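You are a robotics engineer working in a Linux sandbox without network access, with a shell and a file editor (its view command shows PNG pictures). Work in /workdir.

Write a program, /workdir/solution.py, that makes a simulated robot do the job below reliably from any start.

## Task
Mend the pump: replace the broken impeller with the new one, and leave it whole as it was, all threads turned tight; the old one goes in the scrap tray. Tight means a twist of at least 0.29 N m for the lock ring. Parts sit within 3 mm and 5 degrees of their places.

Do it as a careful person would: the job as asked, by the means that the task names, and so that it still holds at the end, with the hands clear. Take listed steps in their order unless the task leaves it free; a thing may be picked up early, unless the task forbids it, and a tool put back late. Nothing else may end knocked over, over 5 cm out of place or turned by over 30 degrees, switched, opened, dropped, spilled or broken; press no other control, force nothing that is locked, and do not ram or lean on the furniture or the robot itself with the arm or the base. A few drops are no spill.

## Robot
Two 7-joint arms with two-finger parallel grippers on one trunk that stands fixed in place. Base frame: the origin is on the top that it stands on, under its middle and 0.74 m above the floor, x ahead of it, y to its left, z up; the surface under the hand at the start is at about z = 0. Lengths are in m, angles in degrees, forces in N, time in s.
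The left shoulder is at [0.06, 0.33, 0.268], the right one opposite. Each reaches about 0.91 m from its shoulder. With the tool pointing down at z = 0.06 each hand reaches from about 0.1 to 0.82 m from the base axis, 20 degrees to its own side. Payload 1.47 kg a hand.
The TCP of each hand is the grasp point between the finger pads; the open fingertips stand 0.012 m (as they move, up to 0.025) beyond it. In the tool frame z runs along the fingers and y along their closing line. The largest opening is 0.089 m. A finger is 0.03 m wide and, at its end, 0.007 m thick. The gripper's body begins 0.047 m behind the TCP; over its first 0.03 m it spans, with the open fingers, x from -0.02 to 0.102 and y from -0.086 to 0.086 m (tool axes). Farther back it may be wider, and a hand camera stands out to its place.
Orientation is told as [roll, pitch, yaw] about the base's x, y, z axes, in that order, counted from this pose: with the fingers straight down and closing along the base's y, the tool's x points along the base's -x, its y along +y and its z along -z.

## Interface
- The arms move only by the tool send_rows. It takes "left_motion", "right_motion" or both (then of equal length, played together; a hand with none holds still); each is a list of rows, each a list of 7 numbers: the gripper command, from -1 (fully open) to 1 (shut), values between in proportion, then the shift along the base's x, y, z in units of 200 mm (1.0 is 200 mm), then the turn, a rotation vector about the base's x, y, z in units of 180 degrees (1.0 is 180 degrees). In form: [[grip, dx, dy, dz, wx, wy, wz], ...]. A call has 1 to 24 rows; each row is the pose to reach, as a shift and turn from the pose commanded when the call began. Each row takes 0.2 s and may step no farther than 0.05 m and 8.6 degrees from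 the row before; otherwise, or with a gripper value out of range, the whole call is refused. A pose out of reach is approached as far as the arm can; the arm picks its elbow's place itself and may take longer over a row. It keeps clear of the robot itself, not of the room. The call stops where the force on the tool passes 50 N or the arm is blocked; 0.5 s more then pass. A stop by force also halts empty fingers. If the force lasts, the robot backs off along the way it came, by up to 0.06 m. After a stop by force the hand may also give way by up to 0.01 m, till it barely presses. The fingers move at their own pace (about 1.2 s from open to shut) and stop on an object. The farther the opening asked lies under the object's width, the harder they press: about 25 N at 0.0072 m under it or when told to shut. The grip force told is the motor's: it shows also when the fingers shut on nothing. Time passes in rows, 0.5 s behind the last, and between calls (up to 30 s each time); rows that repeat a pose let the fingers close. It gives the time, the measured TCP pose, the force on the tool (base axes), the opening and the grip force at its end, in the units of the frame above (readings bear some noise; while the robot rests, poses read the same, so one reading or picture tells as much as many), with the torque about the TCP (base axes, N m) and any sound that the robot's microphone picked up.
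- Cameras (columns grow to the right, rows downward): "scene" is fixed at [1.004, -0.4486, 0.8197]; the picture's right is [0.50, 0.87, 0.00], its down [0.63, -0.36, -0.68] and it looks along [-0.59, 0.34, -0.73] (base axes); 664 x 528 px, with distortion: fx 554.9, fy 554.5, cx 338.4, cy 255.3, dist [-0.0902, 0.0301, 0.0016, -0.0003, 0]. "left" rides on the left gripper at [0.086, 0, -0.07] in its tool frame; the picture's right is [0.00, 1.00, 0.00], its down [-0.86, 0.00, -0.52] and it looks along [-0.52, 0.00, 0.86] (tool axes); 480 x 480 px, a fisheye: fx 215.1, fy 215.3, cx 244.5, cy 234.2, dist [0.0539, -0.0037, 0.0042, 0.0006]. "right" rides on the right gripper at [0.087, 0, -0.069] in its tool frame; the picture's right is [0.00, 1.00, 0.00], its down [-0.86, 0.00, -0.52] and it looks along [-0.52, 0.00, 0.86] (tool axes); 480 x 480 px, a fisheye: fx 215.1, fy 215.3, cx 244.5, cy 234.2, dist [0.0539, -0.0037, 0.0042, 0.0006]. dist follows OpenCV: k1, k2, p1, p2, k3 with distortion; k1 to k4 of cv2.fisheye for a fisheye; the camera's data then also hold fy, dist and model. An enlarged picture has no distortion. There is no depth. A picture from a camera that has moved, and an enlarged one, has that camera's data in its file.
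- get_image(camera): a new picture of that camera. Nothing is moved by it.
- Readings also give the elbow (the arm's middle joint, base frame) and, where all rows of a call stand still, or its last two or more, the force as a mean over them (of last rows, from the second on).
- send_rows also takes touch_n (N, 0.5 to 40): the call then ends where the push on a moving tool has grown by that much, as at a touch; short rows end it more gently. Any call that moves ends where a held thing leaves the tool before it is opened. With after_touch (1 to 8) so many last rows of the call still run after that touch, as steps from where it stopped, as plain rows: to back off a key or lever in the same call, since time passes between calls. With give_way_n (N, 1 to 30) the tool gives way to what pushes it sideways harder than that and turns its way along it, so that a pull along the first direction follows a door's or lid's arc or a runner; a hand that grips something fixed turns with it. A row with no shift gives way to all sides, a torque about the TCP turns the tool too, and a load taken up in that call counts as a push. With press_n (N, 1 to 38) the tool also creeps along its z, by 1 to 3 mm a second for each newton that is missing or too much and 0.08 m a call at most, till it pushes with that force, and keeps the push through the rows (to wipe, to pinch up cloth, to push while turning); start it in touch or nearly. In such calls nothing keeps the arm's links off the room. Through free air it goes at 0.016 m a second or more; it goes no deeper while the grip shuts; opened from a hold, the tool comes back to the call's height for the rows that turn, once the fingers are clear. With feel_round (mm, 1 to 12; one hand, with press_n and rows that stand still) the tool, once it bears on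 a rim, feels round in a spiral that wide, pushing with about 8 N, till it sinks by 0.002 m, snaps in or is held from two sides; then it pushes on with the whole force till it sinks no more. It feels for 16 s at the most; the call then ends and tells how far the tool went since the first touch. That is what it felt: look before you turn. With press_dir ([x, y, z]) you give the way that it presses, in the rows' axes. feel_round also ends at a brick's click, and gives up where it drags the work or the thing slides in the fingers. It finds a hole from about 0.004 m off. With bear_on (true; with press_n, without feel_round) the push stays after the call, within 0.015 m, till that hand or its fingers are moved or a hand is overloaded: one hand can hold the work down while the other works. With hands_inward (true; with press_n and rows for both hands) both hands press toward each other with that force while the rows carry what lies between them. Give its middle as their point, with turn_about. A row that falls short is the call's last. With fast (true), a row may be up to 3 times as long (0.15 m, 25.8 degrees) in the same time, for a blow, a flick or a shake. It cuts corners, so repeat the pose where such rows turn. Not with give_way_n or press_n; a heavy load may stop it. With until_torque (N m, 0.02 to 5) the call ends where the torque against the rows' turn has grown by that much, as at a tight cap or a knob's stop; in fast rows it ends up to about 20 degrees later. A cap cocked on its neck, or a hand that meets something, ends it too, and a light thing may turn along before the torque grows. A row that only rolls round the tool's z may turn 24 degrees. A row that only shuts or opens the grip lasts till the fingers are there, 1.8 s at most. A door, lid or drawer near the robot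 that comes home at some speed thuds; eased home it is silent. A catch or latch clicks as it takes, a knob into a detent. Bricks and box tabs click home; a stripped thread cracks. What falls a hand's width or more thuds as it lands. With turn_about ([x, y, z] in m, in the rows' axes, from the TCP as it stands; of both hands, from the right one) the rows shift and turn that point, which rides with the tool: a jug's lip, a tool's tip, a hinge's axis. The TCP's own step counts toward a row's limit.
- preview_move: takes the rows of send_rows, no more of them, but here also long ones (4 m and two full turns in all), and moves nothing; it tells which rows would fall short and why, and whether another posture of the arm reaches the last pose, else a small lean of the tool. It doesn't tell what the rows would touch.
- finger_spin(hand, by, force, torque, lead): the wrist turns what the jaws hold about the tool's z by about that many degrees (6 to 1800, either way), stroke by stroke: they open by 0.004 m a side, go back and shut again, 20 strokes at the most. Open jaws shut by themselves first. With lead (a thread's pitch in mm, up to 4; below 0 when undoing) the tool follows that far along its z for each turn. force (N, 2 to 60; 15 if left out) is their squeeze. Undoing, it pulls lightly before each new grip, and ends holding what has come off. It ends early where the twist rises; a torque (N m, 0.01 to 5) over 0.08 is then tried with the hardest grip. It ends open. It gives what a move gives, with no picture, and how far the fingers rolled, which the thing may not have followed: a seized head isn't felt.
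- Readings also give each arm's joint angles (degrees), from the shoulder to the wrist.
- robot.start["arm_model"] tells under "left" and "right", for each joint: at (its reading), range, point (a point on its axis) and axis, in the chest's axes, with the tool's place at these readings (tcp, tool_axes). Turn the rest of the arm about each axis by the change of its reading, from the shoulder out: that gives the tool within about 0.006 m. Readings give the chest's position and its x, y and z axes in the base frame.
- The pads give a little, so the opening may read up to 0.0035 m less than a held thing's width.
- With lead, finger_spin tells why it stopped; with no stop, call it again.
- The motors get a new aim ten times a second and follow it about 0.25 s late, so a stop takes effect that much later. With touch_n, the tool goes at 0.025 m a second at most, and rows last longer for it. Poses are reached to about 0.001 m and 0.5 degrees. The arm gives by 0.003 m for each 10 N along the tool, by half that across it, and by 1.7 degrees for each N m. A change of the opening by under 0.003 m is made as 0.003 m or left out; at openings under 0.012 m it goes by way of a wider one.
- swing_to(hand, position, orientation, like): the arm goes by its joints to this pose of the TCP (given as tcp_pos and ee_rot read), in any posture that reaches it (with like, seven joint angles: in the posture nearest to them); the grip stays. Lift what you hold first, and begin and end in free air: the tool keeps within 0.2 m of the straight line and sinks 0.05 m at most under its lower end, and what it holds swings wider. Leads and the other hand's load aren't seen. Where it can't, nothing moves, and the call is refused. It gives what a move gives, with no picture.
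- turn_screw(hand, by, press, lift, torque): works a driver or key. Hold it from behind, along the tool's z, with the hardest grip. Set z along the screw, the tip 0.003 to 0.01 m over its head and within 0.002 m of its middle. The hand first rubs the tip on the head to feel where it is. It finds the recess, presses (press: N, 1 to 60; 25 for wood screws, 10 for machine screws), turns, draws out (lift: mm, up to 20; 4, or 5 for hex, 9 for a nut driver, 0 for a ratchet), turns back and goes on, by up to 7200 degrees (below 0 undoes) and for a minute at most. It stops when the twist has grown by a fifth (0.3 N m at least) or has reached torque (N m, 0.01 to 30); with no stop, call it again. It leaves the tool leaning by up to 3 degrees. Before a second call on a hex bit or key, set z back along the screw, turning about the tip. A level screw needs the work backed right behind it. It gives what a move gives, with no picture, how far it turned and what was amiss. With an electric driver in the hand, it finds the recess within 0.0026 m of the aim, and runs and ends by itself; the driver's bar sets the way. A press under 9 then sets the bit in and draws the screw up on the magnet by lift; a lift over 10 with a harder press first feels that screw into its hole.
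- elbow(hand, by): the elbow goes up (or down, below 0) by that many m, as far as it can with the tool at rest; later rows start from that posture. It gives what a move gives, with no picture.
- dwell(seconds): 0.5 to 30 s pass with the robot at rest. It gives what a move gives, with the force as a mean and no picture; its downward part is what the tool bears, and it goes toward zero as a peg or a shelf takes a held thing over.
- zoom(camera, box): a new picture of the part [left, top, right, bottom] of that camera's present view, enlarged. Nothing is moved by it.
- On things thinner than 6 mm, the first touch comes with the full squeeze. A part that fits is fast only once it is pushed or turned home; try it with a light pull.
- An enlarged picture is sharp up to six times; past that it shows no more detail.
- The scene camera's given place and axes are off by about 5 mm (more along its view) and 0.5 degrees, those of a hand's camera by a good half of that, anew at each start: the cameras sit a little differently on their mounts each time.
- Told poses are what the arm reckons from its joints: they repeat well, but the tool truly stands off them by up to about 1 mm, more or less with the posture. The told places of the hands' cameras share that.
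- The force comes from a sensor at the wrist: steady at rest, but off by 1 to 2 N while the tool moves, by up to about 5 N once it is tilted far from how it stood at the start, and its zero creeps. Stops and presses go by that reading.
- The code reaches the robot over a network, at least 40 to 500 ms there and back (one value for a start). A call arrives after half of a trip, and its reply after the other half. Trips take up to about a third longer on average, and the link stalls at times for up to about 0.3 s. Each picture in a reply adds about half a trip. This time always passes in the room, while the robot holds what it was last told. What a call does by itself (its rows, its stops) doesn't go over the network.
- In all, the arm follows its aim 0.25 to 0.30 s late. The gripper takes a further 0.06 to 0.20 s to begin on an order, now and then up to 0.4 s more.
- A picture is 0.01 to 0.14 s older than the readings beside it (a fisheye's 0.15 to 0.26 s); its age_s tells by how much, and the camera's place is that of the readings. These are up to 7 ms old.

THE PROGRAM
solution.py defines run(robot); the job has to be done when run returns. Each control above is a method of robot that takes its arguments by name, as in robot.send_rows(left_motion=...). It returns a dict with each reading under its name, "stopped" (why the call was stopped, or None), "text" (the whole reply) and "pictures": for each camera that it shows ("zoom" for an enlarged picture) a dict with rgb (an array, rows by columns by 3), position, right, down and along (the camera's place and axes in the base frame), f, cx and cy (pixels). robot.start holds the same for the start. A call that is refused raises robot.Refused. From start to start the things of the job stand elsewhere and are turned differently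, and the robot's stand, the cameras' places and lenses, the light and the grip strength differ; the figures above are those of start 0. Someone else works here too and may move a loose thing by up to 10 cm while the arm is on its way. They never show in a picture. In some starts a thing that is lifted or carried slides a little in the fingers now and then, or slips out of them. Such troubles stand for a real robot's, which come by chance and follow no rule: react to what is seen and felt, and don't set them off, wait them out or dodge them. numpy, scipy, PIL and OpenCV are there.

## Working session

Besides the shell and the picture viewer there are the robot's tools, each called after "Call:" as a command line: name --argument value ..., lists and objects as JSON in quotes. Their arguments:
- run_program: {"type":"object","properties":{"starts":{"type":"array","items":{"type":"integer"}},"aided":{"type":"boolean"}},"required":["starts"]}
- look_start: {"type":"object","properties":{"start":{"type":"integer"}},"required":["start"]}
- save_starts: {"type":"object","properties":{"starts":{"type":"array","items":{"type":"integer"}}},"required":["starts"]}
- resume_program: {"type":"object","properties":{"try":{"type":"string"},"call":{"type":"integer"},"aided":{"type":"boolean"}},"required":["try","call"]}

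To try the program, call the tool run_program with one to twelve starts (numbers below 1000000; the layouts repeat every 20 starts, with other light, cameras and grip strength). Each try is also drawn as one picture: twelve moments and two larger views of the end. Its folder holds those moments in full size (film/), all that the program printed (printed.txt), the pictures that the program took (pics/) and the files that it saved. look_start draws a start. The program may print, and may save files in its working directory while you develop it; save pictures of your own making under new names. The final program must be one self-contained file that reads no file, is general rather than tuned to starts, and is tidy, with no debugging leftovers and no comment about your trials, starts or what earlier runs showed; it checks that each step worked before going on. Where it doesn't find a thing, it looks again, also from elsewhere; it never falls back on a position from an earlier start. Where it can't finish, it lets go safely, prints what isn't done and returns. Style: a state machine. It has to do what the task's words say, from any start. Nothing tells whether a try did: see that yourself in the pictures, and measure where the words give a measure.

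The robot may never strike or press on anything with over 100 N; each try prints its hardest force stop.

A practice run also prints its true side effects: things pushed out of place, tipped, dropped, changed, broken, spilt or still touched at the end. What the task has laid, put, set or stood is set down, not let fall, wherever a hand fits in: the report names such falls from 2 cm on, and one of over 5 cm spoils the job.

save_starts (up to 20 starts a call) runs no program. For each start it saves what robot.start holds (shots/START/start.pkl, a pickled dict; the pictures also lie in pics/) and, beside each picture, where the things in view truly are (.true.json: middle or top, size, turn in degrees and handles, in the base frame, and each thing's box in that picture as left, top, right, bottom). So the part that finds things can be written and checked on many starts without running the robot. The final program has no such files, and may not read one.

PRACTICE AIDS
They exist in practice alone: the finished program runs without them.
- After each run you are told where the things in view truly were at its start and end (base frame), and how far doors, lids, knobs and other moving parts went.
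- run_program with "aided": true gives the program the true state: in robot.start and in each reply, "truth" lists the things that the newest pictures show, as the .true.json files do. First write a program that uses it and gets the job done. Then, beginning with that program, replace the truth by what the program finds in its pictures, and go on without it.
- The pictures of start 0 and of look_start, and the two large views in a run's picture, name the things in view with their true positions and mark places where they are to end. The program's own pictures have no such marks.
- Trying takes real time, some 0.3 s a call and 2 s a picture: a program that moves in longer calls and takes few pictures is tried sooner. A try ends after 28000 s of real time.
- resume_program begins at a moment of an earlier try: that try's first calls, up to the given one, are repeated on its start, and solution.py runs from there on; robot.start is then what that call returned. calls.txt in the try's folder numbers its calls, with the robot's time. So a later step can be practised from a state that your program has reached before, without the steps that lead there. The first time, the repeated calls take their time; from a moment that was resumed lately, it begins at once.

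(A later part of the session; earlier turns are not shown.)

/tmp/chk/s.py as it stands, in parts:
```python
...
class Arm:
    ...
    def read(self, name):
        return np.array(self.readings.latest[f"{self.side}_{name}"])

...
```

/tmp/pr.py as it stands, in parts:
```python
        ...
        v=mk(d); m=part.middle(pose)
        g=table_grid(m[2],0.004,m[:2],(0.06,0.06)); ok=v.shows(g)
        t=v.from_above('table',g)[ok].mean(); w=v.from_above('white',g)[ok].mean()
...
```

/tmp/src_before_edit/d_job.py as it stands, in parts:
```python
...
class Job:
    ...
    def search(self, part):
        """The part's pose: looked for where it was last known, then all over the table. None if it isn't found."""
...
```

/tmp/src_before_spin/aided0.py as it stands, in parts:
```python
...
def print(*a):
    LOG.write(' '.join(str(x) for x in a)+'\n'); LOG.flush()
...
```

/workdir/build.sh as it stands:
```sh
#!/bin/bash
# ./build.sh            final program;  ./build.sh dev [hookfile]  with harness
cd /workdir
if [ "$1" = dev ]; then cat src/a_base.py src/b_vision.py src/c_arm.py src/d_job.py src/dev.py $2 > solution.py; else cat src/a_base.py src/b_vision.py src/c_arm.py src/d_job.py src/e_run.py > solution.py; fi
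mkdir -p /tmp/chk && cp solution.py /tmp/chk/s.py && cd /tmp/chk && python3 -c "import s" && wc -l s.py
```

View /workdir/view/a.png

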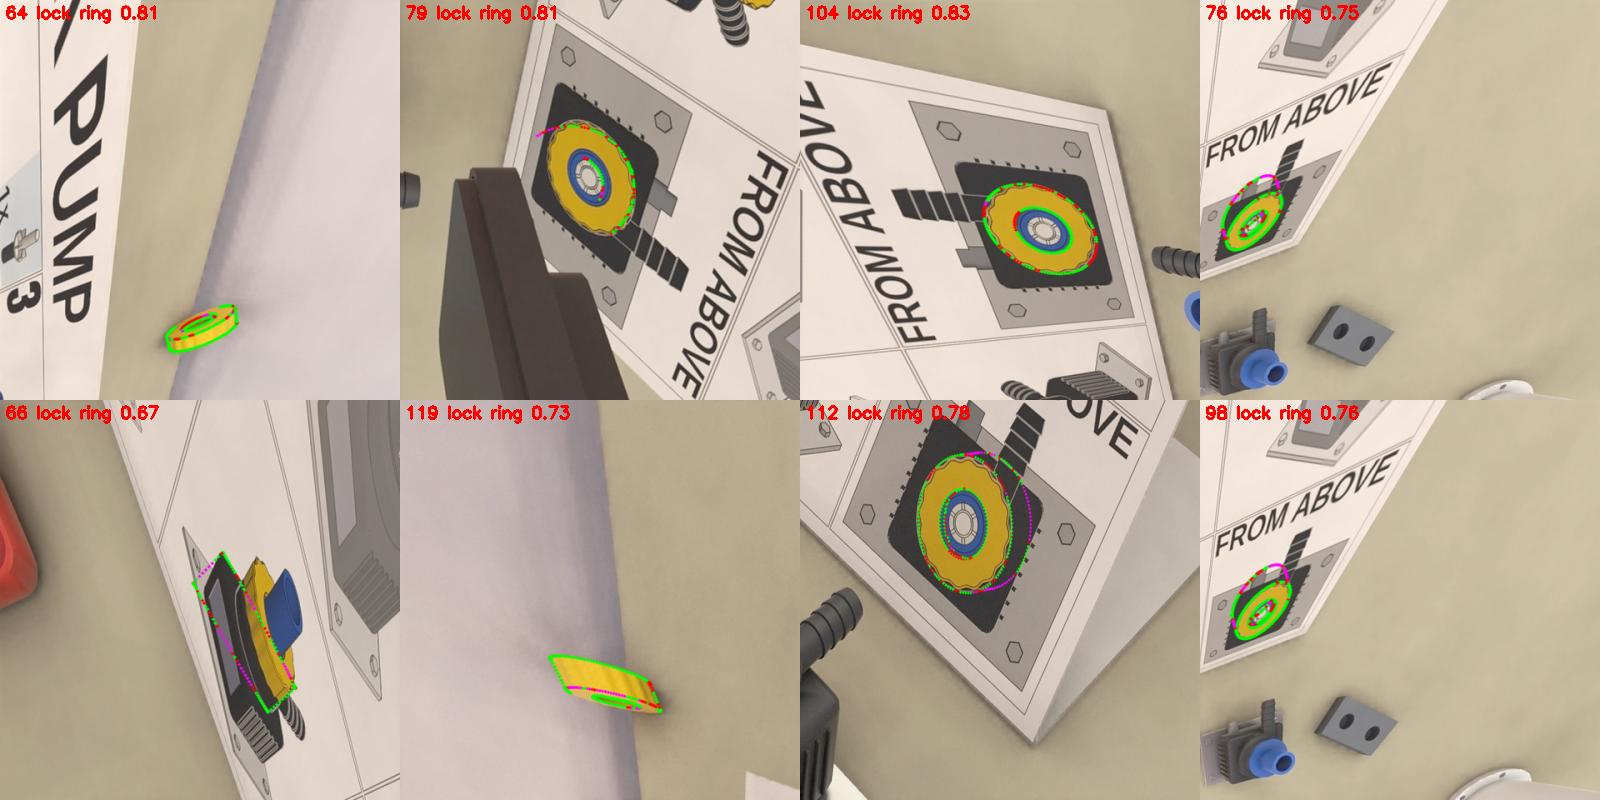

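```bash
cd /workdir && sed -i 's/(0.06,0.06)/(0.036,0.036)/' /tmp/pr.py && python3 /tmp/pr.py | sed -n '4,$p' | cut -c1-1800
```

```text
false highest [(0.77, 0.21, '026_start0', 44, 'new i', 'right', 0.77), (0.77, 0.19, '026_start0', 45, 'new i', 'right', 0.69), (0.77, 0.15, '026_start0', 39, 'new i', 'right', 0.84), (0.76, 0.03, '026_start0', 20, 'broke', 'right', 0.76), (0.73, 0.04, '026_start3', 41, 'broke', 'left', 0.63), (0.73, 0.04, '026_start0', 19, 'broke', 'right', 0.77), (0.7, 0.03, '026_start3', 19, 'pump ', 'left', 0.89), (0.7, 0.01, '027_start6', 28, 'pump ', 'right', 0.9), (0.7, 0.01, '026_start0', 54, 'pump ', 'right', 0.98), (0.7, 0.01, '026_start0', 50, 'pump ', 'right', 0.89), (0.7, 0.01, '026_start0', 16, 'pump ', 'right', 0.85), (0.69, 0.03, '027_start2', 124, 'pump ', 'left', 0.89), (0.69, 0.03, '027_start2', 18, 'pump ', 'left', 0.86), (0.69, 0.03, '026_start3', 66, 'pump ', 'left', 0.9), (0.69, 0.03, '026_start3', 60, 'pump ', 'left', 0.88), (0.69, 0.02, '029_start3', 40, 'pump ', 'left', 0.88), (0.69, 0.02, '029_start3', 36, 'pump ', 'left', 0.85), (0.68, 0.02, '029_start3', 18, 'pump ', 'left', 0.85), (0.67, 0.01, '027_start6', 17, 'pump ', 'right', 0.86), (0.67, 0.01, '026_start0', 80, 'pump ', 'right', 0.94), (0.67, 0.01, '026_start0', 65, 'pump ', 'right', 0.95), (0.66, 0.01, '026_start0', 75, 'pump ', 'right', 0.95), (0.65, 0.25, '026_start0', 35, 'new i', 'right', 0.69), (0.65, 0.04, '027_start2', 156, 'pump ', 'left', 0.91), (0.65, 0.02, '026_start0', 85, 'pump ', 'right', 0.94), (0.65, 0.02, '026_start0', 70, 'pump ', 'right', 0.92), (0.63, 0.05, '026_start3', 42, 'broke', 'left', 0.71), (0.63, 0.01, '026_start0', 76, 'pump ', 'right', 0.93), (0.63, 0.01, '026_start0', 66, 'pump ', 'right', 0.95), (0.62, 0.15, '026_start0', 46, 'new i',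 'right', 0.74), (0.62, 0.02, '027_start2', 161, 'pump ', 'left', 0.95), (0.61, 0.19, '026_start0', 41, 'new i', 'right', 0.81), (0.61, 0.
[(0.14, 0.27, '044_start45', 64, 'lock ', 'left', 0.81), (0.14, 0.26, '044_start45', 85, 'lock ', 'left', 0.81), (0.16, 0.24, '044_start45', 110, 'lock ', 'left', 0.75), (0.14, 0.37, '044_start45', 119, 'lock ', 'right', 0.73), (0.13, 0.25, '044_start45', 132, 'lock ', 'right', 0.73), (0.12, 0.25, '044_start45', 133, 'lock ', 'right', 0.77), (0.12, 0.25, '044_start45', 134, 'lock ', 'right', 0.71), (0.11, 0.25, '044_start45', 135, 'lock ', 'right', 0.75), (0.13, 0.31, '044_start45', 137, 'lock ', 'right', 0.8)]
--- false with white>0.12
99 [(0.77, 0.21, '026_start0', 44, 'new i', 'right', 0.77), (0.77, 0.19, '026_start0', 45, 'new i', 'right', 0.69), (0.77, 0.15, '026_start0', 39, 'new i', 'right', 0.84), (0.65, 0.25, '026_start0', 35, 'new i', 'right', 0.69), (0.62, 0.15, '026_start0', 46, 'new i', 'right', 0.74), (0.61, 0.19, '026_start0', 41, 'new i', 'right', 0.81), (0.57, 0.19, '026_start0', 40, 'new i', 'right', 0.81), (0.55, 0.22, '026_start0', 36, 'new i', 'right', 0.71), (0.53, 0.15, '027_start2', 24, 'broke', 'left', 0.93), (0.5, 0.23, '027_start2', 23, 'broke', 'left', 0.94), (0.45, 0.18, '026_start0', 43, 'new i', 'right', 0.85), (0.23, 0.56, '027_start9', 66, 'new i', 'right', 0.6), (0.22, 0.5, '044_start45', 108, 'lock ', 'left', 0.68), (0.22, 0.5, '044_start45', 62, 'lock ', 'left', 0.65), (0.2, 0.29, '027_start1', 75, 'lock ', 'left', 0.63), (0.19, 0.62, '027_start9', 60, 'new i', 'right', 0.62), (0.19, 0.58, '027_start9', 48, 'new i', 'right', 0.63), (0.16, 0.64, '027_start9', 53, 'new i', 'right', 0.61), (0.14, 0.28, '027_start1', 35, 'lock ', 'left', 0.61), (0.14, 0.27, '027_start1', 36, 'lock ', 'left', 0.6), (0.11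, 0.48, '044_start45', 111, 'lock ', 'left', 0.61), (0.11, 0.48, '044_start45', 86, 'lock ', 'left', 0.65), (0.11, 0.47, '044_start45', 118, 'lock ', 'right', 0.69), (0.11, 0.47, '044_start45', 66, 'lock ', 'left', 0.67), (0.11, 0.44, '044_start45', 120, 'lock ', 'right', 0.7), (0.11, 0.44, '044_start45', 63, 'lock ', 'left', 0.62), (0.11, 0.25, '044_start45', 28, 'lock ', 'left', 0.61), (0.1, 0.45, '044_start45', 87, 'lock ', 'left', 0.6), (0.06, 0.33, '044_start45', 21, 'lock ', 'left', 0.66), (0.05, 0.41, '044_start42', 78, 'lock ', 'left', 0.61)]
--- 45 [(0.22, 0.5, '044_start45', 108, 'lock ', 'left', 0.68), (0.22, 0.5, '044_start45', 62, 'lock ', 'left', 0.65), (0.11, 0.48, '044_start45', 111, 'lock ', 'left', 0.61), (0.11, 0.48, '044_start45', 86, 'lock ', 'left', 0.65), (0.11, 0.47, '044_start45', 118, 'lock ', 'right', 0.69), (0.11, 0.47, '044_start45', 66, 'lock ', 'left', 0.67), (0.11, 0.44, '044_start45', 120, 'lock ', 'right', 0.7), (0.11, 0.44, '044_start45', 63, 'lock ', 'left', 0.62), (0.11, 0.25, '044_start45', 28, 'lock ', 'left', 0.61), (0.1, 0.45, '044_start45', 87, 'lock ', 'left', 0.6), (0.06, 0.33, '044_start45', 21, 'lock ', 'left', 0.66), (0.05, 0.41, '044_start42', 78, 'lock ', 'left', 0.61), (0.05, 0.31, '044_start45', 124, 'lock ', 'right', 0.65), (0.05, 0.28, '044_start45', 89, 'lock ', 'left', 0.67), (0.02, 0.47, '044_start42', 91, 'lock ', 'right', 0.67), (0.02, 0.4, '044_start45', 72, 'lock ', 'left', 0.7), (0.02, 0.4, '044_start42', 94, 'lock ', 'right', 0.7), (0.01, 0.45, '044_start45', 98, 'lock ', 'left', 0.76), (0.01, 0.45, '044_start45', 76, 'lock ', 'left', 0.75), (0.01, 0.44, '044_start45', 97, 'lock ', 'left', 0.7)]
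```

```bash
cd /workdir && python3 - <<'E'
import glob,re
from collections import Counter
n=0;c=Counter()
for r in sorted(glob.glob('runs/0*_start*')):
    try: L=open(r+'/log.txt').read().split('\n')
    except: continue
    if not any('FINISH' in l or 'EXC Stuck' in l for l in L): continue
    n+=1; st=None
    for i,l in enumerate(L):
        m=re.match(r'\s*([\d.]+) ([A-Z_]+) \[(\d)\]',l)
        if m: st=m.groups()
        if 'EXC Slipped' in l and 'DROP' not in L[i-1] and 'DROP' not in L[i-2]:
            nxt=next(x for x in L[i+1:] if 'RECOVER' in x)
            print(r[5:],st,re.search(r'tcp (\[.*?\])',nxt).group(1)); c[st[2]]+=1
print(n,c)
E
```

```text
021_start0 ('493.1', 'LIFT', '2') [ 338.8 -250.   189.4]
022_start16 ('412.4', 'INSERT', '2') [486.3 132.8 189.9]
022_start6 ('315.7', 'SCRAP', '4') [424.8 -74.1 190.1]
022_start8 ('263.3', 'SET_DOWN', '5') [331.6 -13.6 189.7]
022_start8 ('533.5', 'LIFT', '2') [528.4 -52.7 189.9]
024_start18 ('234.3', 'SET_DOWN', '5') [357.9 -44.4 189.9]
026_start0 ('1290.3', 'LIFT', '1') [ 432.8 -169.9   66.2]
026_start5 ('336.4', 'LIFT', '4') [274.3 101.6 138.6]
027_start0 ('958.5', 'LIFT', '1') [ 417.5 -176.4   82.8]
027_start16 ('444.1', 'LIFT', '3') [488.9 272.3  57.3]
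035_start22 ('285.6', 'SCRAP', '4') [275.4 238.6 190.1]
035_start22 ('318.9', 'LIFT', '4') [273.  198.4 190.7]
043_start40 ('378.3', 'INSERT', '3') [557.4 -84.8 190.2]
044_start42 ('304.8', 'SCRAP', '4') [279.3 199.1 190.2]
044_start42 ('538.9', 'LIFT', '2') [ 248.1 -247.9  101.3]
044_start45 ('425.7', 'SCRAP', '4') [276.3 237.  190.6]
044_start45 ('517.6', 'LIFT', '3') [217.4 -71.8  96.8]
71 Counter({'4': 6, '2': 4, '3': 3, '5': 2, '1': 2})
```

```bash
cd /workdir && ./build.sh && wc -l solution.py && md5sum solution.py && sed -n 1,420p solution.py
```

```text
1585 s.py
1585 solution.py
28bfc99ae257e9a943634b908e8099ca  solution.py
"""Mend the pump: take it apart, scrap the broken impeller, fit the new one and close it tight."""
import math
from collections import Counter, namedtuple
from contextlib import suppress
from functools import cached_property
from operator import attrgetter

import cv2
import numpy as np
from scipy import ndimage
from scipy.spatial import ConvexHull
from scipy.spatial.transform import Rotation

# Lengths are in m, angles in degrees, forces in N and torques in N m.

# ---------------------------------------------------------------------------- geometry

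UP = np.array([0.0, 0.0, 1.0])
TOOL_DOWN = np.diag([-1.0, 1.0, -1.0])
TABLE_MIDDLE = np.array([0.4, 0.0, 0.0])


def norm(vectors):
    return np.linalg.norm(vectors, axis=-1)


def unit(vectors):
    return vectors / np.maximum(norm(vectors), 1e-12)[..., None]


def at(point, z):
    return np.array([point[0], point[1], z], float)


def apart(a, b):
    """Distance as seen from above."""
    return norm((np.asarray(a) - b)[..., :2])


def wrap(angle):
    return (angle + 180.0) % 360.0 - 180.0


def heading(vector):
    return math.degrees(math.atan2(vector[1], vector[0]))


def angle_between(a, b):
    return math.degrees(math.atan2(norm(np.cross(a, b)), a @ b))


def turn(vector):
    return Rotation.from_rotvec(vector, degrees=True).as_matrix()


def turn_of(matrix):
    return Rotation.from_matrix(matrix).as_rotvec(degrees=True)


def swing(a, b):
    """The shortest turn that takes direction a to direction b."""
    return turn(unit(np.cross(a, b) + [1e-9, 0.0, 0.0]) * angle_between(a, b))


def ramp(value, zero, one):
    return np.clip((value - zero) / (one - zero), 0.0, 1.0)


class Frame(namedtuple("Frame", "pos rot")):
    """A place and three axes (the columns of rot)."""

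    def local(self, points):
        return (points - self.pos) @ self.rot

    def world(self, points):
        return self.pos + points @ self.rot.T

    def moved(self, shift):
        return Frame(self.pos + shift, self.rot)

    def at_height(self, z):
        return Frame(at(self.pos, z), self.rot)

    def is_like(self, other, distance, angle):
        return norm(self.pos - other.pos) < distance and norm(turn_of(self.rot @ other.rot.T)) < angle


class Pose(namedtuple("Pose", "foot axis")):
    """Where a round part is: the middle of its lower end and the direction of its axis."""

    def point(self, height):
        return self.foot + self.axis * height

    def moved(self, shift):
        return Pose(self.foot + shift, self.axis)

    def within(self, frame):
        return Pose(frame.local(self.foot), self.axis @ frame.rot)

    def out_of(self, frame):
        return Pose(frame.world(self.foot), frame.rot @ self.axis)

    @property
    def tilt(self):
        return angle_between(self.axis, UP)

    @property
    def frame(self):
        return Frame(self.foot, swing(UP, self.axis))


# ---------------------------------------------------------------------------- the parts

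Tube = namedtuple("Tube", "bore radius bottom top smooth", defaults=[True])
Rim = namedtuple("Rim", "radius height slack", defaults=[0.0])


class Part:
    """A solid of revolution: a stack of tubes, and the rims that show as edges in a picture."""

    def __init__(self, name, colour, tubes, rims, coloured=slice(None), seat=0.0, hold=0.0, width=0.0,
                 rests=(0.0,), rock=0.0):
        self.name, self.colour, self.tubes, self.rims = name, colour, tubes, rims
        self.height = max(tube.top for tube in tubes)
        self.radius = max(tube.radius for tube in tubes)
        self.coloured = tubes[coloured]
        self.seat = seat      # height of its foot in the pump
        self.hold = hold      # height of the TCP over its foot in a good grip
        self.width = width    # opening of the fingers in that grip
        self.rests = rests    # tilts at which it stays put on a table
        self.rock = rock      # how far off such a tilt it still rocks into it

    def middle(self, pose):
        return pose.point(self.height / 2)

    def lowest(self, pose):
        level = math.hypot(*pose.axis[:2])
        return min(pose.point(h)[2] - tube.radius * level for tube in self.tubes for h in (tube.bottom, tube.top))

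    def highest(self, pose):
        return -self.lowest(Pose(-pose.foot, -pose.axis))

    def contains(self, pose, points):
        height = (points - pose.foot) @ pose.axis
        radius = norm(points - pose.foot - height[..., None] * pose.axis)
        skin = 0.0003
        return np.any([(radius >= t.bore + skin * (t.bore > 0)) & (radius < t.radius - skin)
                       & (height > t.bottom) & (height < t.top) for t in self.tubes], axis=0)

    def centred(self, point, axis):
        return Pose(point - axis * self.height / 2, axis)


def impeller(name, colour):
    """A dark rotor on a neck, a disc with vanes and a stem with a chamfered end."""
    tubes = [Tube(0.0, 0.008, 0.0, 0.001, False), Tube(0.0, 0.009, 0.001, 0.0296),
             Tube(0.0, 0.006, 0.0296, 0.0336, False), Tube(0.0, 0.0166, 0.0336, 0.0357),
             Tube(0.0, 0.015, 0.0357, 0.043, False), Tube(0.0, 0.00605, 0.043, 0.0679),
             Tube(0.0, 0.005, 0.0679, 0.069, False)]
    rims = [Rim(0.0087, 0.0005, 0.0004), Rim(0.0166, 0.0336, 0.0002), Rim(0.0166, 0.0357, 0.0002),
            Rim(0.00605, 0.0679, 0.0002)]
    return Part(name, colour, tubes, rims, coloured=slice(3, None), seat=0.040, hold=0.076, width=0.012,
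                rests=(0.0, 77.0), rock=7.0)


RING = Part("lock ring", "yellow",
            [Tube(0.0239, 0.0286, 0.0, 0.016), Tube(0.0145, 0.0286, 0.016, 0.019),
             Tube(0.0145, 0.0275, 0.019, 0.020, False)],
            [Rim(0.0145, 0.020), Rim(0.0145, 0.016), Rim(0.0239, 0.0),
             Rim(0.0286, 0.019, 0.0005), Rim(0.0286, 0.0005, 0.0005)],
            seat=0.079, hold=0.024, width=0.057, rests=(0.0, 90.0, 180.0), rock=14.0)
COVER = Part("cover", "blue",
             [Tube(0.0089, 0.018, 0.0, 0.0059), Tube(0.0089, 0.0231, 0.0059, 0.01), Tube(0.0089, 0.0124, 0.01, 0.046)],
             [Rim(0.0089, 0.046), Rim(0.0124, 0.046), Rim(0.0231, 0.01), Rim(0.0231, 0.0059),
              Rim(0.018, 0.0), Rim(0.0089, 0.0)],
             seat=0.085, hold=0.046, width=0.024, rests=(0.0, 106.4), rock=28.0)
OLD = impeller("broken impeller", "brown")
NEW = impeller("new impeller", "white")
HOUSING = Part("pump housing", None, [Tube(0.010, 0.040, 0.0, 0.074), Tube(0.0184, 0.0225, 0.074, 0.091)], [])
CLOSED = Part("closed pump", "yellow", RING.tubes + [Tube(0.0089, 0.0125, 0.016, 0.052)],
              RING.rims + [Rim(0.0089, 0.052), Rim(0.0125, 0.052)], coloured=slice(0, 3), seat=RING.seat)


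# ---------------------------------------------------------------------------- pictures

SHRINK = 3
DIRECTIONS = 8


def fingertip(gap):
    """How far the fingertips stand beyond the TCP at this opening."""
    return float(np.interp(gap, [0.03, 0.058, 0.075, 0.089], [0.0253, 0.0215, 0.0174, 0.0125]))


def tints(rgb, reference):
    """Lightness, redness and blueness against a reference colour, on a log scale."""
    r, g, b = np.moveaxis(np.log(rgb + 8.0) - np.log(reference + 8.0), -1, 0)
    return (r + g + b) / 3, r - g, b - (r + g) / 2


COLOURS = {
    "table": lambda light, red, blue: (abs(red) < 0.06) & (abs(blue) < 0.07) & (light > -0.7) & (light < 0.35),
    "yellow": lambda light, red, blue: ramp(blue, -0.55, -0.85) * ramp(red, 0.6, 0.4),
    "blue": lambda light, red, blue: ramp(blue, 0.4, 0.65) * ramp(red, -0.1, -0.22),
    "red": lambda light, red, blue: ramp(red, 0.6, 0.85),
    "brown": lambda light, red, blue: ramp(red, 0.13, 0.2) * ramp(red, 0.6, 0.48) * ramp(blue, -0.1, -0.22)
    * ramp(blue, -1.1, -0.85),
    "white": lambda light, red, blue: ramp(blue, 0.03, 0.08) * ramp(blue, 0.36, 0.26) * ramp(light, -0.85, -0.05)
    * ramp(abs(red), 0.22, 0.14),
}


class View:
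    """One picture with the means to project into it. hand is the tool's frame and the opening, if it rides on one."""

    def __init__(self, camera, picture, hand=None):
        self.camera, self.picture, self.hand = camera, picture, hand
        self.told = Frame(np.array(picture["position"]), np.array([picture[k] for k in ("right", "down", "along")]).T)
        self.masks = {}

    @property
    def eye(self):
        error = self.camera.error
        return Frame(self.told.world(error[:3]), self.told.rot @ turn(error[3:]))

    @cached_property
    def smooth(self):
        return cv2.GaussianBlur(self.picture["rgb"].astype(np.float32), (0, 0), 0.7 if "dist" in self.picture else 1.2)

    @cached_property
    def edge_maps(self):
        """For each of a few directions, how clear an edge across it runs near each pixel of the shrunken picture."""
        gx, gy = (cv2.Sobel(self.smooth, cv2.CV_32F, *order, scale=0.125) for order in ((1, 0), (0, 1)))
        level = cv2.blur(self.smooth.mean(axis=-1), (15, 15)) + 40.0
        maps = []
        for a in np.arange(DIRECTIONS) * math.pi / DIRECTIONS:
            across, along = norm(gx * math.cos(a) + gy * math.sin(a)), norm(gy * math.cos(a) - gx * math.sin(a))
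            clear = cv2.GaussianBlur(ramp((across - 1.8 * along) / level, 0.008, 0.03).astype(np.float32), (0, 0), 1.0)
            near = cv2.GaussianBlur(cv2.dilate(clear, np.ones((3, 3), np.uint8)), (0, 0), 1.5)
            maps.append(cv2.resize(near, None, fx=1 / SHRINK, fy=1 / SHRINK, interpolation=cv2.INTER_AREA))
        return maps

    def mask(self, colour):
        if colour not in self.masks:
            self.masks[colour] = COLOURS[colour](*tints(self.smooth, self.camera.table)).astype(np.float32)
        return self.masks[colour]

    def project(self, points):
        """Pixels of the points; far outside of the picture for those that the lens doesn't take in."""
        x, y, z = np.moveaxis(self.eye.local(points), -1, 0)
        lens = self.picture
        if lens.get("model") == "fisheye":
            angle = np.arctan2(np.hypot(x, y), z)
            bent = angle * np.polyval([*lens["dist"][::-1], 1.0], angle ** 2) / np.maximum(np.hypot(x, y), 1e-9)
            u, v, seen = x * bent, y * bent, angle < 1.1
        else:
            u, v, seen = x / np.maximum(z, 0.01), y / np.maximum(z, 0.01), z > 0.01
            if "dist" in lens:
                k1, k2, p1, p2, k3 = lens["dist"]
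                r2 = u * u + v * v
                bent, seen = np.polyval([k3, k2, k1, 1.0], r2), seen & (r2 < 1.2)
                u, v = (u * bent + 2 * p1 * u * v + p2 * (r2 + 2 * u * u),
                        v * bent + 2 * p2 * u * v + p1 * (r2 + 2 * v * v))
        pixels = np.stack([lens["cx"] + lens["f"] * u, lens["cy"] + lens.get("fy", lens["f"]) * v], axis=-1)
        return np.where(seen[..., None], pixels, -1e4)

    def on_plane(self, pixel, point, normal):
        """Where the ray through a pixel of an enlarged picture meets a plane."""
        lens, eye = self.picture, self.eye
        ray = eye.rot @ [pixel[0] - lens["cx"], pixel[1] - lens["cy"], lens["f"]]
        return eye.pos + ray * ((point - eye.pos) @ normal) / (ray @ normal)

    def onto_floor(self, part, pose, floor):
        """The part's pose, moved along the line of sight till it rests on a floor of that height."""
        middle = part.middle(pose)
        sight = middle - self.eye.pos
        return pose.moved(sight * (floor - part.lowest(pose)) / sight[2])

    def scale(self, points):
        """Pixels to a metre at these points."""
        return self.picture["f"] / norm(points - self.eye.pos)

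    def shows(self, points, margin=0):
        """Which points lie in the picture and aren't behind the gripper's body."""
        pixels = self.project(points)
        size = np.array(self.picture["rgb"].shape[1::-1])
        shown = ((pixels >= margin) & (pixels <= size - 1 - margin)).all(axis=-1)
        if self.hand:
            sight = (points - self.eye.pos) @ self.hand[0].rot
            shown &= -sight[..., 0] < 1.9 * sight[..., 2]
        return shown

    def behind_fingers(self, points):
        if not self.hand:
            return np.zeros(len(points), bool)
        tool, gap = self.hand
        eye = tool.local(self.eye.pos)
        sight = tool.local(points) - eye
        steps = np.minimum(np.arange(0.06, 0.15, 0.0015), norm(sight)[:, None])
        x, y, z = np.moveaxis(eye + unit(sight)[:, None] * steps[..., None], -1, 0)
        back, aside = fingertip(gap) - z, abs(y) - gap / 2
        return ((abs(x) < 0.017) & (back > -0.002) & (aside > -0.001)
                & (aside < 0.014 + 1.5 * np.maximum(back - 0.03, 0.0))).any(axis=1)

    def sample(self, image, pixels):
        """The image's values at pixels given as a table with two or more dimensions; zero outside of it."""
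        pixels = pixels.astype(np.float32)
        return cv2.remap(image, pixels[..., 0], pixels[..., 1], cv2.INTER_LINEAR)

    def from_above(self, colour, grid):
        """Where the colour shows on a grid of points."""
        return self.sample(self.mask(colour), self.project(grid)) * self.shows(grid)


def table_grid(z, step, centre=(0.42, 0.0), half=(0.52, 0.62)):
    xs, ys = (np.arange(c - h, c + h + step / 2, step) for c, h in zip(centre, half))
    return np.stack(np.broadcast_arrays(xs[:, None], ys[None, :], z), axis=-1)


class Camera:
    """A camera, the colour that the bare table has for it, and the measured error of its told place."""

    def __init__(self, robot, name, arm=None):
        self.robot, self.name, self.arm = robot, name, arm
        self.error = np.zeros(6)
        self.first = self.view(robot.start["pictures"][name])
        if arm:
            self.mount = Frame(arm.tool.local(self.first.told.pos), arm.tool.rot.T @ self.first.told.rot)
        ground = table_grid(0.0, 0.006, (0.35, 0.0), (0.25, 0.35))
        colours = self.first.sample(self.first.smooth, self.first.project(ground))[self.first.shows(ground)]
        self.table = self.commonest(colours) if len(colours) else np.full(3, 128.0)

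    @staticmethod
    def commonest(colours):
        """The colour that most of these share, leaving aside blacks and whites."""
        light, red, blue = tints(colours, np.full(3, 128.0))
        tint = np.stack([red, blue, light / 4], axis=-1)
        likeness = [(norm(tint - t) < 0.05) & (light > -0.8) for t in tint[::max(1, len(tint) // 200)]]
        return np.median(colours[max(likeness, key=np.count_nonzero)], axis=0)

    def view(self, picture):
        return View(self, picture, self.arm and (self.arm.tool, self.arm.gap))

    def wide(self):
        return self.view(self.robot.get_image(camera=self.name)["pictures"][self.name])

    def close_up(self, point, radius):
        """An enlarged picture of what lies within radius of the point, or None if that is out of view."""
        present = self.view(self.first.picture)
        if self.arm:
            present.told = Frame(self.arm.tool.world(self.mount.pos), self.arm.tool.rot @ self.mount.rot)
        if not present.shows(point, margin=8):
            return None
        size = np.array(present.picture["rgb"].shape[1::-1])
        half = np.clip(radius * present.scale(point), size.min() / 12, size.min() / 3)
        middle = np.clip(present.project(point), half, size - half)
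        box = [int(round(edge)) for edge in (*(middle - half), *(middle + half))]
        return self.view(self.robot.zoom(camera=self.name, box=box)["pictures"]["zoom"])


# ---------------------------------------------------------------------------- finding parts in pictures

Fit = namedtuple("Fit", "pose score")
by_score = attrgetter("score")


def unhidden(points, view, solids):
    """Which of the points the view sees past the hand and the solids (parts with poses)."""
    sight = points[:, None] + unit(view.eye.pos - points)[:, None] * np.arange(0.0008, 0.06, 0.0012)[:, None]
    seen = view.shows(points, margin=4) & ~view.behind_fingers(points)
    for part, pose in solids:
        seen &= ~part.contains(pose, sight).any(axis=1)
    return seen


def outline(part, pose, view, others=()):
    """Points on the part's edges that the view can see, the edges' directions and the slack of the model there."""
    frame = pose.frame
    eye = frame.local(view.eye.pos)
    rows = []
    for rim in part.rims:
        for a in np.linspace(0.0, 2 * math.pi, max(24, int(rim.radius * 4000)), endpoint=False):
            rows.append((rim.radius, a, rim.height, 1.0, rim.slack))
    for tube in part.tubes:
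        if tube.smooth and tube.radius < math.hypot(*eye[:2]):
            slack = max([rim.slack for rim in part.rims if rim.radius == tube.radius], default=0.0)
            for side in (-1, 1):
                a = math.atan2(eye[1], eye[0]) + side * math.acos(tube.radius / math.hypot(*eye[:2]))
                rows += [(tube.radius, a, h, 0.0, slack) for h in np.arange(tube.bottom + 0.001, tube.top, 0.002)]
    radius, a, height, is_rim, slack = np.array(rows).T
    points = frame.world(np.stack([radius * np.cos(a), radius * np.sin(a), height], axis=-1))
    along = np.stack([-np.sin(a) * is_rim, np.cos(a) * is_rim, 1.0 - is_rim], axis=-1) @ frame.rot.T
    seen = unhidden(points, view, [(part, pose), *others])
    return points[seen], along[seen], slack[seen]


def shares(view, points):
    """Weights for the points of an outline, so that each bit of it in the picture counts once."""
    cells = np.round(view.project(points) / (0.002 * view.scale(points.mean(axis=0)))) @ [1.0, 1e4]
    _, which, counts = np.unique(cells, return_inverse=True, return_counts=True)
    return 1.0 / counts[which]


def colour_share(part, pose, view, others=()):
    """How much of the part's visible surface has its colour."""
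    a = np.linspace(0.0, 2 * math.pi, 24, endpoint=False)
    circle = np.stack([np.cos(a), np.sin(a), 0 * a], axis=-1)
    points = pose.frame.world(np.vstack([circle * (tube.radius - 0.002) + UP * (tube.bottom + tube.top) / 2
                                         for tube in part.coloured]))
    points = points[unhidden(points, view, others)]
    return float(view.sample(view.mask(part.colour), view.project(points)[None]).mean()) if len(points) else 0.0


def edge_offsets(view, points, along, reach):
    """For each point: how far off the nearest clear edge lies (px), how clear it is, and px per m of shift."""
    pixels = view.project(points)
    slopes = np.stack([view.project(points + 1e-4 * e) - pixels for e in np.eye(3)], axis=-1) / 1e-4
    tangent = unit(np.einsum("nij,nj->ni", slopes, along))
    normal = tangent[:, ::-1] * [1.0, -1.0]
    reach = max(2.5, reach * float(np.median(view.scale(points))))
```

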